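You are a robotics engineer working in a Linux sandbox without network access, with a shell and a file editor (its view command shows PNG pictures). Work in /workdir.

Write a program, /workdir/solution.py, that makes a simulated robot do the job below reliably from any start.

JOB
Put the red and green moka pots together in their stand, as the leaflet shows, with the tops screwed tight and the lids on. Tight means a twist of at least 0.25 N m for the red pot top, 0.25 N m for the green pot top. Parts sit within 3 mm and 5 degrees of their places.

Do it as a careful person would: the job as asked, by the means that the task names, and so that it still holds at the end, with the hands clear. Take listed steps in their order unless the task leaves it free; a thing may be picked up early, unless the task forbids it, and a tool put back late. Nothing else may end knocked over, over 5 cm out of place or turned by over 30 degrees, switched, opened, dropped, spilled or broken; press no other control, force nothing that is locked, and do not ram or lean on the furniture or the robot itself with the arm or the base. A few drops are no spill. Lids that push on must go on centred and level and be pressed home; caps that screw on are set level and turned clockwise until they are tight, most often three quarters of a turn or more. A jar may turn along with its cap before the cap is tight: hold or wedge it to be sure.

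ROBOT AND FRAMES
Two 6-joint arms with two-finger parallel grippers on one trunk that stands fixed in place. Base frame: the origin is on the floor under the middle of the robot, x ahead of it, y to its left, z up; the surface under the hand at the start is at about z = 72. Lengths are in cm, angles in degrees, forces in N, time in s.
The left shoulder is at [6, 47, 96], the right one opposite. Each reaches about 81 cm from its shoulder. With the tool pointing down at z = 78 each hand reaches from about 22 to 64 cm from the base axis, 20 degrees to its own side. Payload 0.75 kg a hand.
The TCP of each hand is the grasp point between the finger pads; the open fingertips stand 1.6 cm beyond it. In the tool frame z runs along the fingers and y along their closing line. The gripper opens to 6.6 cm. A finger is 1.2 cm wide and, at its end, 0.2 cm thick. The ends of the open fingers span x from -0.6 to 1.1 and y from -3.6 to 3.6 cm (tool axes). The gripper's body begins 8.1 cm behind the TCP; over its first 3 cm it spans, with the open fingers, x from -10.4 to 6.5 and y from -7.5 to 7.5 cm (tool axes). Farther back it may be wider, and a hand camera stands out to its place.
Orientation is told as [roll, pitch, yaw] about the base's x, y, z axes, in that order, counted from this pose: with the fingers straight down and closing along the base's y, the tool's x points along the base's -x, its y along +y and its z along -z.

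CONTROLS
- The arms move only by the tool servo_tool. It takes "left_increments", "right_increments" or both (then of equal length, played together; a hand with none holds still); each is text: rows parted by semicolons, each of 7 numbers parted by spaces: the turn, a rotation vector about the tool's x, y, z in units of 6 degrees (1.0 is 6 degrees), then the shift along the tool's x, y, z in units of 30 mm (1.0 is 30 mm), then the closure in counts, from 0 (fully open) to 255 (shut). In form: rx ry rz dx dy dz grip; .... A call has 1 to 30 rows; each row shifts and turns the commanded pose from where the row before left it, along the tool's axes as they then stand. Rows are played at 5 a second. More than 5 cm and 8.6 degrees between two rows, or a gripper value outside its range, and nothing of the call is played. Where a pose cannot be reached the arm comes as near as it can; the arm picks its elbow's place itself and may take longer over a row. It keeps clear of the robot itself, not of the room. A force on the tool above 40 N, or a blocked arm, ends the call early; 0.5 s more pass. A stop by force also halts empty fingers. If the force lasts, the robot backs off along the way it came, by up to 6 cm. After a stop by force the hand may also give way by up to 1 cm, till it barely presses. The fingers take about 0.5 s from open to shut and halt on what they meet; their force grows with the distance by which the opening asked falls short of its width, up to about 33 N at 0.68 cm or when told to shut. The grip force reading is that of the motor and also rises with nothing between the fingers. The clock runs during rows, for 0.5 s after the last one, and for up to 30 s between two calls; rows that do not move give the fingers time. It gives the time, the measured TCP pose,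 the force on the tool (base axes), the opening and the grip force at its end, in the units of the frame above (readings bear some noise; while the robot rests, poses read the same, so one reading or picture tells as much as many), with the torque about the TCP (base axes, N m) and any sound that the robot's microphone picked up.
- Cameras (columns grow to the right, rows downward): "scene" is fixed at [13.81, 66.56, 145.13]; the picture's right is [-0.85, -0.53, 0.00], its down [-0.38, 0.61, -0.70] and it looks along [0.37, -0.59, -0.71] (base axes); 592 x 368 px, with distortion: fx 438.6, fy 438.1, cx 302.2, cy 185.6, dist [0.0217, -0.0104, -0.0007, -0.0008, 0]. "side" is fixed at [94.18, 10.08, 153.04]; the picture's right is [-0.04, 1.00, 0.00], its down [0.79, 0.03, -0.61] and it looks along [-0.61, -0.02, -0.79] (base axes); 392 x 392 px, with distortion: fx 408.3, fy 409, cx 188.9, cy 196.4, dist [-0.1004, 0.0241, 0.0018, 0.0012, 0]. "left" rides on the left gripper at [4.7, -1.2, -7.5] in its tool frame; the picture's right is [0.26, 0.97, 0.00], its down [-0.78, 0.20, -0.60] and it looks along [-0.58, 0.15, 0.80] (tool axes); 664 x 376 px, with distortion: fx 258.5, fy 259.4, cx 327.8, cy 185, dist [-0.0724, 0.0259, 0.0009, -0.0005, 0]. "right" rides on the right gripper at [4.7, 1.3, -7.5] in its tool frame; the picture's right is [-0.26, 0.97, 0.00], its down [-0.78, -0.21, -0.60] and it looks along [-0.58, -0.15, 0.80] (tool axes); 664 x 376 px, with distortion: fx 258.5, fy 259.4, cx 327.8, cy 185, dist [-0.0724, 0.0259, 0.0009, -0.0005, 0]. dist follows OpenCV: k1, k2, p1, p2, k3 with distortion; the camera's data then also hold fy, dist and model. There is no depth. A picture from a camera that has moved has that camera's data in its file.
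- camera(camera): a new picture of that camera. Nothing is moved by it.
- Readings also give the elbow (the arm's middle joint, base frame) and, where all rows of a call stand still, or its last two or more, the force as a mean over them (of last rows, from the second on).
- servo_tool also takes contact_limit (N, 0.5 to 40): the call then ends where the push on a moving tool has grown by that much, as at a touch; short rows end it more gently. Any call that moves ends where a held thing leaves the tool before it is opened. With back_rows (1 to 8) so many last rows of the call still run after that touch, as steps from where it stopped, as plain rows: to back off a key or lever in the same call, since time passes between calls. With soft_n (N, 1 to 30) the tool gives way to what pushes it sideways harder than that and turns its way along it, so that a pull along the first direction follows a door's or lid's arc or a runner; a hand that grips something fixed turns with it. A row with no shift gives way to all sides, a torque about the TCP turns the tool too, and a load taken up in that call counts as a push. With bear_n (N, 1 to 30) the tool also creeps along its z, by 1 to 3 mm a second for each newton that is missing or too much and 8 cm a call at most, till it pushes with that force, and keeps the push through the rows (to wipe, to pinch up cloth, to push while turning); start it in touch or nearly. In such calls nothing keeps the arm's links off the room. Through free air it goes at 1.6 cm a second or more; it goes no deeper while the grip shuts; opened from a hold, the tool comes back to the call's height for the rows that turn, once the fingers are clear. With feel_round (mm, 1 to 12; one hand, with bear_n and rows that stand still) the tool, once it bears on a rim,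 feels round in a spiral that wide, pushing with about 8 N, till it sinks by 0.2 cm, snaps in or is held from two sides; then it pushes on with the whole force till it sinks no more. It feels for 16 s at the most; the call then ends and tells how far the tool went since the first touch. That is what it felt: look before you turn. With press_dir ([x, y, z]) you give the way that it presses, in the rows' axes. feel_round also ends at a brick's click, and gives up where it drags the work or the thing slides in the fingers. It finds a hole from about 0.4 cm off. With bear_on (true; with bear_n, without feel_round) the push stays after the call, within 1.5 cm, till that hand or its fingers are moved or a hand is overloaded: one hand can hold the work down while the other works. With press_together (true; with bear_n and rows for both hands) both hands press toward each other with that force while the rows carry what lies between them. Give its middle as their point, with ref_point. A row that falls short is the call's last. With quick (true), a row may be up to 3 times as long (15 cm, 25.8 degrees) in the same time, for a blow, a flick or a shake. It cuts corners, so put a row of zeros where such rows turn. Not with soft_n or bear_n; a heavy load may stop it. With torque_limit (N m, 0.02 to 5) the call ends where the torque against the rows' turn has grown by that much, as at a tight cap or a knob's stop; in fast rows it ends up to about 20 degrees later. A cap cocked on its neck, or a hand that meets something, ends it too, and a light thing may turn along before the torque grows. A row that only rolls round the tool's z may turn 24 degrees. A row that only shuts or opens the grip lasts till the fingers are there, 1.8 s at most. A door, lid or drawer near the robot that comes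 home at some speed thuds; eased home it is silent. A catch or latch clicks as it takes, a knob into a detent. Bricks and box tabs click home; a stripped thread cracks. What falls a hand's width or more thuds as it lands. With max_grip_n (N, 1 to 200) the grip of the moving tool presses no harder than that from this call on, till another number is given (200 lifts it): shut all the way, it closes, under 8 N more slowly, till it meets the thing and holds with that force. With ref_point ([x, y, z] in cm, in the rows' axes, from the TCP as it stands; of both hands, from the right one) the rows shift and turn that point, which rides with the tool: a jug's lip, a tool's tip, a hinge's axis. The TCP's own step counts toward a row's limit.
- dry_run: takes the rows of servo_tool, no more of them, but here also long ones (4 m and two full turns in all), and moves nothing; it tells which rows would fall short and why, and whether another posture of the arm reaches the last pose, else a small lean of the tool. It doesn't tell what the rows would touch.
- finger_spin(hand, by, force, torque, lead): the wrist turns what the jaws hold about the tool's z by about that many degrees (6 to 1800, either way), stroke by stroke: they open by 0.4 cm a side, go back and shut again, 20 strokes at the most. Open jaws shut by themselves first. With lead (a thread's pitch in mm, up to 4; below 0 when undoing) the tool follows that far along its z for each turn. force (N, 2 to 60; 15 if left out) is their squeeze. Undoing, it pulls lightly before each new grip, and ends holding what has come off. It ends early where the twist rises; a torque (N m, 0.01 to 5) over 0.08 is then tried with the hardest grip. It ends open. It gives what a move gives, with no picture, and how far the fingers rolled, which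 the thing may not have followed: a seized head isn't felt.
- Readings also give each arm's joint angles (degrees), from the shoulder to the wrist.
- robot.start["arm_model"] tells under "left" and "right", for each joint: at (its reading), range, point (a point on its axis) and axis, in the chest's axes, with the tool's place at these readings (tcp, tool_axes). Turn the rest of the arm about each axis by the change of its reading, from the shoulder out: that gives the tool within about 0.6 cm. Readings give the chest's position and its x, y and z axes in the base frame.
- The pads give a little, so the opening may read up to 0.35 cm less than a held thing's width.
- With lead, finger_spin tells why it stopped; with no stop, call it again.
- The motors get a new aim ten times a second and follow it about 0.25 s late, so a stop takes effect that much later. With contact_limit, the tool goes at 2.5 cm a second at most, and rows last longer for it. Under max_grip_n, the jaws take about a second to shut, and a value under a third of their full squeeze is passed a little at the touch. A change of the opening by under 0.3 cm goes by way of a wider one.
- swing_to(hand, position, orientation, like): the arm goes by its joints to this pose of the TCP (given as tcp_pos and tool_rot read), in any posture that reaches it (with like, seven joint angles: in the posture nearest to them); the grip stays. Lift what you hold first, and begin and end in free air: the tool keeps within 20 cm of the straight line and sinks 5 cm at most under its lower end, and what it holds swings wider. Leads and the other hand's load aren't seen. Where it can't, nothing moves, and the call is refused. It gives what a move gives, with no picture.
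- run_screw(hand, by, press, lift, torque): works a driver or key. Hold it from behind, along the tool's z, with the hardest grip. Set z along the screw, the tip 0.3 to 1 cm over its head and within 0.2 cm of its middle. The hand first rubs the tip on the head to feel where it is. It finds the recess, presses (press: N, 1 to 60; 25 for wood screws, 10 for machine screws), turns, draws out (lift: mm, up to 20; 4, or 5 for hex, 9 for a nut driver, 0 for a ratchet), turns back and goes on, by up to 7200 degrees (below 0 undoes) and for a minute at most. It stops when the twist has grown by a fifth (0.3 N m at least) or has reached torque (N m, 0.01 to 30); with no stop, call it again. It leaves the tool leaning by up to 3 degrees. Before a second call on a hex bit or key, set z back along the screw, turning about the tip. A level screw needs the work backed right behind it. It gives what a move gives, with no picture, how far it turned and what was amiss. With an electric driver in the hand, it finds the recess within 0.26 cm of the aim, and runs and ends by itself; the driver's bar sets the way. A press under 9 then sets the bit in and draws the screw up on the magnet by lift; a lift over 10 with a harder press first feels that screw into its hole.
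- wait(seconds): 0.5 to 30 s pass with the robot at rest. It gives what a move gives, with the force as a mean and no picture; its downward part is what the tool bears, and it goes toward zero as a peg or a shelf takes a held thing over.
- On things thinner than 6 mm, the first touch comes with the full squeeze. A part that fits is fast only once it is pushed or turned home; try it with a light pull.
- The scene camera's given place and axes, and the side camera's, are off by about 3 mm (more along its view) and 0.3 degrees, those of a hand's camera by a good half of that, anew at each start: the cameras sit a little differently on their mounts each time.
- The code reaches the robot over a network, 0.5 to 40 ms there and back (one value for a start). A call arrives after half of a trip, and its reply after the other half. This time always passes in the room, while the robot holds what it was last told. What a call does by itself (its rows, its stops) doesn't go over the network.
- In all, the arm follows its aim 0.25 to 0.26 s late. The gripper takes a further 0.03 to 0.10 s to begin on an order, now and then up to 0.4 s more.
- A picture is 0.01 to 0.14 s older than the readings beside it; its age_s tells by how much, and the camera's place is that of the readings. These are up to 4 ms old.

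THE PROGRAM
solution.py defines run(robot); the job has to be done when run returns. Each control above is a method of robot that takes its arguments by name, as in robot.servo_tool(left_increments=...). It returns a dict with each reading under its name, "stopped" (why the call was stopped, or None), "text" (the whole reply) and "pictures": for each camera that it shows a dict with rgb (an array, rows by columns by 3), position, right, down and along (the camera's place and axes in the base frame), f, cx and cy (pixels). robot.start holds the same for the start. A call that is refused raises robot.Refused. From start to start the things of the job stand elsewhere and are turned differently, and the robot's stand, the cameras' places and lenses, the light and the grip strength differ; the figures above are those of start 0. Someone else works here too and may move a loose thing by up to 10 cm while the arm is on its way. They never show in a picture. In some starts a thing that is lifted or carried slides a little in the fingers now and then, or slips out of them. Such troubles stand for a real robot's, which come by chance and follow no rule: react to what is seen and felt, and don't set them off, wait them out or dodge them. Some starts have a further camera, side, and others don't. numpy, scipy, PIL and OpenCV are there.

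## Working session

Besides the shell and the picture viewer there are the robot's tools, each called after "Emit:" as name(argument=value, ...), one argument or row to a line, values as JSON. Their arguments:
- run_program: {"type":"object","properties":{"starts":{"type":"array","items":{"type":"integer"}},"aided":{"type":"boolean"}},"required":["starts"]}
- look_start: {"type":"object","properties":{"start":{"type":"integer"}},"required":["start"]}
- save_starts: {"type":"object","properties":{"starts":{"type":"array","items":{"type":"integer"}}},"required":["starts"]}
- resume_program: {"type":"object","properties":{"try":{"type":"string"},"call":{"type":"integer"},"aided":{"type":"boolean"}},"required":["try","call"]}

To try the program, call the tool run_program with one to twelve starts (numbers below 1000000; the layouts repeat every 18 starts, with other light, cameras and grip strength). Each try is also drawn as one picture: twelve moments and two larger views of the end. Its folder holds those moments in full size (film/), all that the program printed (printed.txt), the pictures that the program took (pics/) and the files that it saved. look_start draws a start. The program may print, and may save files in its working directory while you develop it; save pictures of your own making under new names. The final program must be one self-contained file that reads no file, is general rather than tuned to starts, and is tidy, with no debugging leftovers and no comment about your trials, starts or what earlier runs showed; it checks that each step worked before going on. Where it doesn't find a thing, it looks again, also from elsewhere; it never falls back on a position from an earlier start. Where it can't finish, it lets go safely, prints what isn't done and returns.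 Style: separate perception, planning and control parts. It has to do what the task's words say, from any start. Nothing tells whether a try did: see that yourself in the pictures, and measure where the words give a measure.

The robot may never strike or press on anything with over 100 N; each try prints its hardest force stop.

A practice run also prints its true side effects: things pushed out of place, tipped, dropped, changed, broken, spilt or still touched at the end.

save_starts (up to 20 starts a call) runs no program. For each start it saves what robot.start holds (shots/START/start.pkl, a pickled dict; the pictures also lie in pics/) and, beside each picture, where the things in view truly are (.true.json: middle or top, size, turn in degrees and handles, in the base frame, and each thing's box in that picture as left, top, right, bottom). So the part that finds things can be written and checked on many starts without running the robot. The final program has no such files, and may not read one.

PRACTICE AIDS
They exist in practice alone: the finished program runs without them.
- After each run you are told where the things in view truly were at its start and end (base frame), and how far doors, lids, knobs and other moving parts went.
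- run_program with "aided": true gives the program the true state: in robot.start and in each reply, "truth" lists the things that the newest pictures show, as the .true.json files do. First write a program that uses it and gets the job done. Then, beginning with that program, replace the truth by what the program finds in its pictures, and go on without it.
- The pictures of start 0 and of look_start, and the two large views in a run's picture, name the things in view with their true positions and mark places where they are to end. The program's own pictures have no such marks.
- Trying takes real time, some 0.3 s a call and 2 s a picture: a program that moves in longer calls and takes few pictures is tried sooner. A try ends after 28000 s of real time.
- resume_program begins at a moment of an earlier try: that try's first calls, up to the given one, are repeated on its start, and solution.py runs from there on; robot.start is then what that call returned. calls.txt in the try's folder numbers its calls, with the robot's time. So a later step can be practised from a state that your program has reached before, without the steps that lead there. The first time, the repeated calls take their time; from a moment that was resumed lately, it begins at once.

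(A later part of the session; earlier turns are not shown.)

```bash
cd /workdir && for r in 029_start78 030_start95; do grep -B14 -A6 "SETBACK.*small top" runs/$r/log.txt | cut -c1-235; echo; done; grep -B6 -A8 "SETBACK.*funnel" runs/030_start99/log.txt | cut -c1-235
```

```text
  roll 7 did 6 {'rest': 3} # 878 p [38.63 -3.22 82.59] F [2.3, 18.8, 31.6] M [-0.17, 0.76, 0.07] w 5.03 30.4 tilt 0.6 
  roll 7 did 7 {'rest': 3} # 879 p [38.64 -3.31 82.61] F [-6.4, 6.2, 29.2] M [0.11, 0.7, 0.14] w 5.0 29.7 tilt 0.7 
  roll 7 did 7 {'rest': 3} # 880 p [38.63 -3.41 82.6 ] F [-13.4, -4.4, 25.3] M [0.35, 0.53, 0.18] w 4.99 29.0 tilt 0.9 
  roll 7 did 6 {'rest': 3} # 881 p [38.66 -3.43 82.6 ] F [-6.9, 4.5, 30.5] M [0.1, 0.92, 0.35] w 4.99 29.3 tilt 1.0 
  roll 7 did 6 {'rest': 3} # 883 p [38.66 -3.57 82.62] F [-17.7, -4.6, 28.2] M [0.36, 0.77, 0.41] w 5.0 29.6 tilt 1.3 
  roll 7 did 7 {'rest': 3} # 884 p [38.61 -3.59 82.62] F [-10.7, 5.8, 33.6] M [0.25, 0.87, 0.39] w 4.96 27.9 tilt 1.3 
  roll 7 did 7 {'rest': 3} # 885 p [38.5  -3.62 82.62] F [-16.1, -1.7, 29.8] M [0.34, 0.62, 0.32] w 4.89 26.4 tilt 1.5 
  roll 7 did 7 {'rest': 3} # 886 p [38.39 -3.52 82.61] F [-11.1, 4.5, 33.9] M [0.37, 0.82, 0.35] w 4.91 25.9 tilt 1.4 
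  roll 7 did 6 {'rest': 3} # 888 p [38.34 -3.54 82.62] F [-16.8, 1.9, 31.5] M [0.68, 1.02, 0.4] w 4.84 31.6 tilt 1.6 
  roll 7 did 7 {'rest': 3} # 889 p [38.32 -3.49 82.61] F [-17.0, 2.8, 30.7] M [0.68, 1.05, 0.52] w 4.84 31.3 tilt 1.5 
  roll 144 did 143 {} # 892 p [38.22 -3.3  82.72] F [0.0, -0.6, -1.9] M [0.35, -0.18, 0.03] w 4.84 31.6 tilt 1.3 
  grip (6.4399999999999995,) p [38.22 -3.3  82.7 ] F [3.2, 5.6, 0.3] M [-0.08, 0.12, -0.02] w 6.45 0.1 
  rise 11 [0.   0.05 4.98] 
  [76 #908] screw/look_at_top small top [37.97 -4.01 78.94] d [-0.64 -0.85 -0.02] tilt [ 0.  -0.1] sup 0.25 seen 1.00 NONE | true [38.1 -3.9 78.8] off [-0.09 -0.1   0.14] t0 y95.0
!! SETBACK 1 the small top isn't where it was | lost small top
== step at call 918 t 1014 real 1029
  [82 #920] screw/look_at_top small top [38.08 -4.3  78.9 ] d [ 0.11 -0.16 -0.05] tilt [ 0.1 -0. ] sup 0.81 seen 1.00  | true [38.1 -3.9 78.8] off [ 0.02 -0.4   0.1 ] t0 y95.0
  settle True 0 [ 0.01 -0.12 -4.74] [ 0.06 -0.31 -0.5 ]
  sink left -0.03 13 [ 0.02 -0.08] p [38.08 -4.22 82.87] F [0.7, 1.8, 3.0] M [-0.18, 0.05, 0.0] w 6.45 0.1
  grip (0.0, 200) p [38.07 -4.23 82.79] F [5.1, 6.9, 11.5] M [-0.27, 0.17, -0.02] w 5.08 32.5 
  roll 186 did 185 {} # 937 p [38.1  -4.07 82.72] F [-5.8, -8.1, 3.0] M [0.12, -0.06, 0.1] w 5.07 31.6 tilt 0.2 

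  roll 7 did 7 {'rest': 3} # 919 p [42.91  3.98 82.2 ] F [2.2, 10.8, 22.5] M [0.72, -0.48, 0.28] w 5.01 32.0 tilt 1.2 
  roll 7 did 6 {'rest': 3} # 920 p [42.89  3.97 82.19] F [10.1, 1.4, 24.7] M [0.86, -0.41, 0.35] w 5.01 32.1 tilt 1.2 
  roll 7 did 7 {'rest': 3} # 921 p [42.88  3.97 82.21] F [6.7, 5.6, 25.7] M [0.8, -0.48, 0.35] w 5.05 32.8 tilt 1.2 
  roll 7 did 7 {'rest': 3} # 923 p [42.77  3.97 82.2 ] F [2.1, 12.3, 22.0] M [0.51, -0.82, 0.37] w 5.01 33.4 tilt 1.4 
  roll 7 did 7 {'rest': 3} # 924 p [42.78  4.04 82.22] F [2.6, 14.9, 25.4] M [0.46, -0.77, 0.29] w 5.0 32.9 tilt 1.4 
  roll 7 did 7 {'rest': 3} # 925 p [42.82  4.13 82.23] F [6.6, 9.8, 26.9] M [0.65, -0.73, 0.33] w 4.98 31.1 tilt 1.6 
  roll 7 did 7 {'rest': 3} # 926 p [42.78  4.25 82.25] F [-2.0, 19.7, 23.6] M [0.55, -0.84, 0.34] w 4.95 30.2 tilt 1.8 
  roll 7 did 7 {'rest': 3} # 928 p [42.77  4.2  82.23] F [2.0, 20.7, 22.4] M [0.62, -0.9, 0.37] w 4.95 30.4 tilt 1.8 
  roll 7 did 6 {'rest': 3} # 929 p [42.8   4.23 82.25] F [6.5, 15.5, 27.2] M [0.67, -0.83, 0.53] w 4.95 30.6 tilt 1.8 
  roll 7 did 7 {'rest': 3} # 930 p [42.87  4.28 82.3 ] F [7.2, 14.7, 26.6] M [0.63, -0.82, 0.5] w 4.88 28.1 tilt 1.8 
  roll 136 did 135 {} # 933 p [42.64  3.93 82.38] F [1.4, -3.9, -0.5] M [0.04, 0.16, 0.05] w 4.87 28.1 tilt 1.9 
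  grip (6.47,) p [42.66  3.91 82.39] F [-8.6, 8.3, -1.0] M [-0.11, -0.06, 0.06] w 6.46 0.2 
  rise 11 [-0.09  0.08  4.79] 
  [74 #949] screw/look_at_top small top [42.24  4.19 78.53] d [-0.84  0.12  0.01] tilt [0.1 0. ] sup 0.25 seen 1.00 NONE | true [42.1  3.8 78.8] off [ 0.19  0.4  -0.27] t0 y-44.0
!! SETBACK 1 the small top isn't where it was | lost small top
== step at call 959 t 1030 real 1092
  [80 #962] screw/look_at_top small top [41.84  4.1  78.54] d [0.08 0.11 0.02] tilt [-0.1 -0.2] sup 0.89 seen 1.00  | true [42.1  3.8 78.8] off [-0.21  0.32 -0.26] t0 y-44.0
  settle True 1 [-0.03  0.04 -4.98] [-0.08 -0.03 -0.13]
  sink left 0.01 13 [ 0.02 -0.09] p [41.82  4.18 82.55] F [3.8, -3.7, 2.9] M [0.16, 0.19, 0.01] w 6.46 0.2
  grip (0.0, 200) p [41.78  4.17 82.54] F [-7.7, 8.4, 2.2] M [-0.17, -0.28, 0.05] w 5.08 33.0 
  roll 50 did 49 {} # 980 p [41.72  4.03 82.52] F [-3.2, 1.6, 1.6] M [-0.1, -0.2, 0.12] w 5.08 32.7 tilt 0.1 

  rise 7 [-0.05  0.01  1.91] 
== step at call 253 t 276 real 302
  [39 #255] measure_hold/measure_hold small funnel [39.02  6.64 81.  ] d [0.17 0.06 0.1 ] tilt [-0.6  1.7] sup 0.36 seen 0.75 NONE | true [38.9  6.3 80.7] off [0.12 0.34 0.3 ] t1 y-126.0
    grasp [1.01 0.22 5.03] [-17.3  -1.8]
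  [40 #257] measure_hold/measure_hold small funnel [46.01 -0.3  81.38] d [ 0.06 -0.03 -0.03] tilt [0.2 1. ] sup 0.28 seen 0.75 NONE | true [45.9 -0.7 81.3] off [0.11 0.4  0.08] t1 y-126.0
    grasp [1.01 0.22 5.03] [-17.3  -1.8]
!! SETBACK 1 the small funnel isn't in the hand as it was | lost small funnel
  [41 #259] measure_hold/measure_hold small funnel [48.85 -3.72 75.76] d [-0.05 -0.08  0.07] tilt [0.6 1.3] sup 0.76 seen 0.75  | true [48.8 -4.1 75.6] off [0.05 0.38 0.16] t1 y-115.0
    grasp [1.08 0.24 4.94] [-17.8  -2. ]
  settle False 10 [-0.07 -0.02 -0.68] [-0.02  0.17  0.08]
  sink left 0.72 7 [-0.03 -0.09] p [49.03 -3.82 78.38] F [-8.1, -6.6, 8.6] M [-0.2, 0.17, 0.02] w 3.85 12.9
  grip (5.45,) p [49.04 -3.8  78.38] F [-3.9, -4.9, 0.3] M [0.2, -0.11, -0.06] w 5.46 0.0 
  rise 6 [-0.04 -0.05  1.15] 
  [42 #287] put_aside/let_go small funnel [49.26 -3.13 73.25] d [0.07 0.18 0.02] tilt [-0.2 -0. ] sup 0.87 seen 1.00  | true [49.1 -3.7 73.2] off [0.16 0.57 0.05] t0 y-115.0
== step at call 287 t 309 real 329
```

```bash
cd /workdir && sed -n 1,32p runs/029_start78/log.txt | cut -c1-200; grep -c "^drag" runs/0{28,29,30}*/log.txt | tr '\n' ' '
```

```text
== step at call 46 t 66 real 160
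drag [-3.  -2.5  0. ]
  [22 #49] check_stand/measure_stand stand [43.27  7.12 73.29] d [ 0.   -0.    0.02] tilt [ 0. -0.] sup 0.90 seen 0.52  | true [43.2  7.6 73.2] off [ 0.07 -0.48  0.09] t0 y-90.0
  settle True 3 [-0.    0.   -1.71] [0.01 0.03 0.2 ]
  sink left 0.06 4 [ 0.24 -0.18] p [43.13 17.07 76.67] F [-4.9, 4.0, 3.0] M [0.21, 0.15, -0.04] w 2.91 0.1
  grip (0.0, 20) p [43.14 16.98 76.68] F [-2.9, 0.7, 5.9] M [0.24, 0.13, -0.02] w 1.39 19.8 
  grip (2.99,) p [40.13 14.78 76.69] F [-0.5, 0.8, -1.0] M [-0.22, -0.15, 0.03] w 2.99 0.1 
  rise 3 [0.07 0.09 1.  ] 
  [23 #67] check_stand/measure_stand stand [40.45  4.84 73.21] d [ 0.16  0.12 -0.05] tilt [0.1 0. ] sup 0.92 seen 0.51  | true [40.4  5.3 73.2] off [ 0.05 -0.46  0.01] t0 y-89.0
== step at call 67 t 121 real 191
drag [-3.  -2.5  0. ]
  [24 #69] check_stand/measure_stand stand [40.41  4.85 73.25] d [-0.04  0.01 -0.02] tilt [0. 0.] sup 0.94 seen 0.54  | true [40.4  5.3 73.2] off [ 0.01 -0.45  0.05] t0 y-89.0
  settle True 1 [-0.08  0.02 -1.72] [ 0.13  0.01 -0.04]
  sink left 0.07 6 [-0.06  0.12] p [40.37 14.53 76.68] F [0.0, 0.0, 2.9] M [0.18, 0.18, 0.01] w 2.99 0.0
  grip (0.0, 20) p [40.38 14.56 76.65] F [-3.9, 4.7, 4.4] M [-0.19, -0.23, -0.05] w 1.37 20.3 
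  grip (2.97,) p [38.34 12.76 76.64] F [-0.2, -0.8, -0.1] M [-0.21, -0.16, 0.02] w 2.97 0.1 
  rise 4 [ 0.14 -0.09  1.53] 
  [25 #88] check_stand/measure_stand stand [38.56  2.83 73.25] d [ 0.23 -0.09 -0.01] tilt [0. 0.] sup 0.91 seen 0.55  | true [38.5  3.3 73.2] off [ 0.06 -0.47  0.05] t0 y-88.0
== step at call 88 t 143 real 208
pick large boiler left lean 0 yaw -45->-50 cost 0.0 spot None
  [26 #90] step/pick large boiler [31.89 20.93 73.28] d [-0.01  0.02 -0.01] tilt [0.3 0.1] sup 0.84 seen 1.00  | true [31.7 21.3 73.2] off [ 0.19 -0.37  0.08] t0 y-90.0
  settle True 1 [-0.08  0.02 -4.15] [ 0.5   0.34 -0.01]
  sink left 0.06 12 [-0.03  0.1 ] p [31.96 20.8  78.34] F [1.8, -2.3, 4.4] M [0.19, 0.14, 0.0] w 6.56 0.0
  grip (0.0, 20) p [31.95 20.84 78.31] F [-1.1, 0.4, 6.3] M [0.05, 0.03, 0.03] w 5.91 19.7 
  [27 #106] measure_hold/measure_hold large boiler [31.88 20.91 73.27] d [-0.01 -0.02 -0.01] tilt [0.2 0.5] sup 0.72 seen 0.83  | true [31.7 21.3 73.2] off [ 0.18 -0.39  0.07] t0 y-90.0
    grasp [ 0.13 -0.02  5.04] [-0.1  0.7]
  rise 3 [-0.16  0.12  0.92] 
== step at call 109 t 161 real 220
  [28 #111] measure_hold/measure_hold large boiler [38.74  8.91 78.04] d [ 0.   -0.02  0.01] tilt [ 0.1 -0.3] sup 0.69 seen 0.83  | true [38.6  9.4 77.9] off [ 0.14 -0.49  0.14] t1 y-94.0
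    grasp [ 0.11 -0.04  5.04] [-0.1  0.8]
  [28 #111] measure_base/measure_stand stand [38.57  2.82 73.21] d [ 0.01 -0.01 -0.05] tilt [-0.  0.] sup 0.93 seen 0.25  | true [38.5  3.3 73.2] off [ 0.07 -0.48  0.01] t0 y-88.0
  settle True 4 [-0.   -0.02 -2.09] [-0.22 -0.18  0.04]
runs/028_start72/log.txt:2 runs/028_start73/log.txt:1 runs/028_start74/log.txt:1 runs/028_start75/log.txt:0 runs/028_start76/log.txt:0 runs/028_start77/log.txt:1 runs/028_start78/log.txt:2 runs/028_start79/log.txt:1 runs/028_start80/log.txt:0 runs/028_start81/log.txt:1 runs/028_start82/log.txt:0 runs/028_start83/log.txt:0 runs/029_start75/log.txt:0 runs/029_start76/log.txt:0 runs/029_start78/log.txt:2 runs/029_start84/log.txt:1 runs/029_start85/log.txt:0 runs/029_start86/log.txt:3 runs/029_start87/log.txt:0 runs/029_start88/log.txt:0 runs/029_start89/log.txt:1 runs/030_start90/log.txt:1 runs/030_start91/log.txt:2 runs/030_start92/log.txt:1 runs/030_start93/log.txt:0 runs/030_start94/log.txt:0 runs/030_start95/log.txt:1 runs/030_start96/log.txt:1 runs/030_start97/log.txt:1 runs/030_start98/log.txt:2 runs/030_start99/log.txt:1 
```

```bash
cd /workdir; ls; cat build.sh; wc -l src/*; cat src/a_geometry.py src/a2_things.py
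```

```text
build.sh
exp
mont.py
pics
runs
shots
solution.py
src
src_0700
src_0800
src_0905
start0
v
#!/bin/bash
cd /workdir
CORE=$(ls src/*.py | sort -V | tr '\n' ' ')
case "$1" in
 core) cat $(cat src/ORDER) exp/dbg.py "${@:2}" > solution.py;;
 final) cat $(cat src/ORDER) > solution.py;;
esac
python3 -c "import ast;ast.parse(open('solution.py').read())"
    1 src/ORDER
   63 src/a2_things.py
  178 src/a_geometry.py
  215 src/b_view.py
  171 src/c_calib.py
  272 src/d_detect.py
  414 src/p_plan.py
  245 src/x_arm.py
  459 src/y_job.py
 2018 total
import collections
import itertools
import math
from dataclasses import dataclass, replace

import cv2
import numpy as np
from scipy import ndimage, sparse
from scipy.optimize import linear_sum_assignment
from scipy.sparse import csgraph
from scipy.spatial.transform import Rotation

# ======================================================================================
# Geometry and kinematics (cm and radians, unless a name or comment says degrees)
# ======================================================================================

UP = np.array([0.0, 0.0, 1.0])
TOOL_DOWN = np.diag([-1.0, 1.0, -1.0])
MOVING_JOINTS = [0, 1, 3, 4, 5, 6]
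rad, deg, norm = np.radians, np.degrees, np.linalg.norm
ROLL_RANGE = rad(166)  # of the last joint, either way, with some to spare


def turn(vector):
    """Rotation matrix of a rotation vector."""
    return cv2.Rodrigues(np.asarray(vector, float))[0]


def turn_of(matrix):
    """Rotation vector of a rotation matrix."""
    return Rotation.from_matrix(matrix).as_rotvec()


def nearest_rotation(matrix):
    left, _, right = np.linalg.svd(matrix)
    return left @ right


def wrap(angle):
    return (angle + np.pi) % (2 * np.pi) - np.pi


def bearing(vector):
    return math.atan2(vector[1], vector[0])


def level(angle):
    """Level unit vector with this bearing."""
    return np.array([math.cos(angle), math.sin(angle), 0.0])


def at_height(point, z):
    return np.array([point[0], point[1], z], float)


def hand_yaw(axes):
    """The bearing that the hand's camera faces."""
    return bearing(axes[:, 1]) - np.pi / 2


def hand_axes(yaw, lean=0.0):
    """Tool axes with the camera facing `yaw` and the fingers leaning that way by `lean`."""
    return turn(UP * yaw) @ turn([0.0, -lean, 0.0]) @ TOOL_DOWN


@dataclass
class Pose:
    point: np.ndarray
    axes: np.ndarray

    def to_world(self, local):
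        return self.point + np.asarray(local) @ self.axes.T

    def to_local(self, world):
        return (np.asarray(world) - self.point) @ self.axes

    def shifted(self, shift):
        return Pose(self.point + shift, self.axes)

    def turned(self, vector, about):
        rotation = turn(vector)
        return Pose(about + rotation @ (self.point - about), rotation @ self.axes)

    def __matmul__(self, local):
        return Pose(self.to_world(local.point), self.axes @ local.axes)

    @property
    def inverse(self):
        return Pose(-self.point @ self.axes, self.axes.T)

    @property
    def yaw(self):
        return bearing(self.axes[:, 0])

    @property
    def tilt(self):
        return math.acos(min(1.0, abs(self.axes[2, 2])))

    def error_to(self, other):
        return np.r_[other.point - self.point, turn_of(other.axes @ self.axes.T)]


def upright(point, yaw=0.0):
    return Pose(np.array(point, float), turn(UP * yaw))


class Chain:
    """The six joints of one arm."""

    def __init__(self, model, chest):
        self.home = rad(np.array(model["at"])[MOVING_JOINTS])
        self.limits = rad(np.array(model["range"])[MOVING_JOINTS])
        self.points = chest.to_world(np.array(model["point"])[MOVING_JOINTS])
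        axes = np.array(model["axis"])[MOVING_JOINTS] @ chest.axes.T
        self.axes = axes / norm(axes, axis=1)[:, None]
        tool_axes = nearest_rotation(chest.axes @ np.array(model["tool_axes"]).T)
        self.tool = Pose(chest.to_world(model["tcp"]), tool_axes)
        self.shoulder, elbow, wrist = self.points[[1, 2, 4]]
        self.span = norm(elbow - self.shoulder) + norm(wrist - elbow)
        self.hand_length = norm(self.tool.point - wrist)

    def state(self, joints):
        """Tool pose, Jacobian and a point on each joint's axis."""
        rotation, shift = np.eye(3), np.zeros(3)
        axes, points = np.zeros((6, 3)), np.zeros((6, 3))
        for i in range(6):
            axes[i], points[i] = rotation @ self.axes[i], rotation @ self.points[i] + shift
            rotation = rotation @ turn(self.axes[i] * (joints[i] - self.home[i]))
            shift = points[i] - rotation @ self.points[i]
        pose = Pose(rotation @ self.tool.point + shift, rotation @ self.tool.axes)
        return pose, np.vstack([np.cross(axes, pose.point - points).T, axes.T]), points

    def pose(self, joints):
        return self.state(joints)[0]

    def solve(self, pose, seed):
        """Joint angles near `seed` that bring the tool to `pose`, or as near as they can."""
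        joints = np.array(seed, float)
        for _ in range(40):
            reached, jacobian, _ = self.state(joints)
            error = reached.error_to(pose)
            if np.abs(error).max() < 1e-5:
                break
            step = np.linalg.solve(jacobian.T @ jacobian + 1e-4 * np.eye(6), jacobian.T @ error)
            joints = np.clip(joints + step * min(1.0, 0.25 / np.abs(step).max()), *self.limits.T)
        return joints

    def wrist(self, pose):
        return pose.point - self.hand_length * pose.axes[:, 2]

    def slack(self, pose):
        """How much farther the arm could stretch with the hand turned as in `pose`."""
        return self.span - norm(self.wrist(pose) - self.shoulder)

    def heading(self, point):
        return bearing(point - self.shoulder)

    def roll(self, pose):
        """About the angle of the last joint in `pose`."""
        return wrap(hand_yaw(pose.axes) - self.heading(self.wrist(pose)))

    def line(self, start, end, step):
        """Poses on the straight way, `step` cm apart, with the roll kept inside the wrist's range."""
        swing = self.roll(end) - self.roll(start)
        swing += wrap(self.heading(self.wrist(end)) - self.heading(self.wrist(start)))
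        tilt, shift = turn_of(turn(-UP * swing) @ end.axes @ start.axes.T), end.point - start.point
        count = max(1, math.ceil(norm(shift) / step), math.ceil(math.hypot(swing, norm(tilt)) / rad(7.0)))
        return [self.drawn_in(Pose(start.point + shift * share,
                                   turn(UP * swing * share) @ turn(tilt * share) @ start.axes), 0.5)
                for share in np.arange(1, count + 1) / count]

    def drawn_in(self, pose, slack):
        """The pose, shifted toward the shoulder if the arm would have less slack than that."""
        offset = self.wrist(pose) - self.shoulder
        excess = norm(offset[:2]) - math.sqrt(max((self.span - slack) ** 2 - offset[2] ** 2, 0.0))
        return pose.shifted(-level(bearing(offset)) * max(excess, 0.0))


# ======================================================================================
# The things of the job
# ======================================================================================

SIZES = ("large", "small")  # the red pot and the green pot
KINDS = ("boiler", "funnel", "gasket", "plate", "top", "lid")  # in the leaflet's order


@dataclass(frozen=True)
class Shape:
    """A round part. Heights count from its foot."""
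    kind: str
    size: str
    radius: float
    height: float
    rings: tuple        # radius and height of the edges that show from above
    seat: float         # height of its foot over the board when it has been set in its place
    entry: float        # how far over its seat it meets the part under it
    held_width: float
    held_height: float  # where the pads touch it
    tip_height: float   # of the fingertips when they hold it
    squeeze: float      # N

    def __str__(self):
        return f"{self.size} {self.kind}"

    @property
    def overlap(self):
        """How far the fingers reach down beside it."""
        return self.height - self.tip_height


def pot_shapes(size):
    neck, tall, top = (2.4, 6.2, 7.4) if size == "large" else (2.0, 5.4, 6.4)
    cup, rim = tall - 0.92, tall + 1.5
    return [
        Shape("boiler", size, neck + 0.6, tall, ((neck + 0.02, tall), (neck - 0.22, tall)),
              1.5, 0.9, 2 * neck + 1.1, tall - 2.2, tall - 2.8, 20),
        Shape("funnel", size, neck, cup, ((neck + 0.035, cup), (neck - 0.36, cup)),
              2.5, 3.0, 2 * neck - 0.15, cup - 0.05, cup - 0.55, 15),
        Shape("gasket", size, neck + 0.25, 0.8, ((neck + 0.27, 0.78), (neck - 0.44, 0.55)),
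              rim - 0.3, 0.4, 2 * neck + 0.45, 0.5, 0.18, 18),
        Shape("plate", size, neck - 0.15, 1.2, ((neck - 0.15, 0.15),),
              rim + 0.3, 0.3, 1.1, 0.85, 0.4, 18),
        Shape("top", size, neck + 0.7, top, ((neck + 0.71, top), (neck + 0.47, top), (0.42, top - 1.2)),
              rim - 0.85, 1.4, 2 * neck + 1.3, top - 0.3, top - 2.4, 30),
        Shape("lid", size, neck + 0.7, 3.1, ((neck + 0.7, 0.8), (0.57, 3.1)),
              rim + top - 2.0, 0.7, 1.5, 2.6, 1.8, 20)]


SHAPES = {(shape.kind, size): shape for size in SIZES for shape in pot_shapes(size)}
HANDLE_LENGTH = 3.2  # beyond a top's rim
COLLAR_HEIGHT = 2.0  # of the wider foot of a top, on which the fingertips can press

STAND_SIZE, POCKET_FLOOR = (21.0, 8.4, 2.4), 1.5
POCKETS = {"large": (-6.0, 3.07), "small": (6.0, 2.67)}  # place along the stand, radius

BOARD_SIZE = (54.0, 33.0)
HOLDERS = ((5.0, -11.5, 0.0), (-5.0, -11.5, 0.0))  # on the board, for the funnels
RAILS = ((14.0, -11.5, 0.0), (-14.0, -11.5, 0.0))  # on the board, for the filter plates
HOLDER_RADIUS, HOLDER_HEIGHT, RAIL_HEIGHT = 1.5, 1.6, 0.7
```

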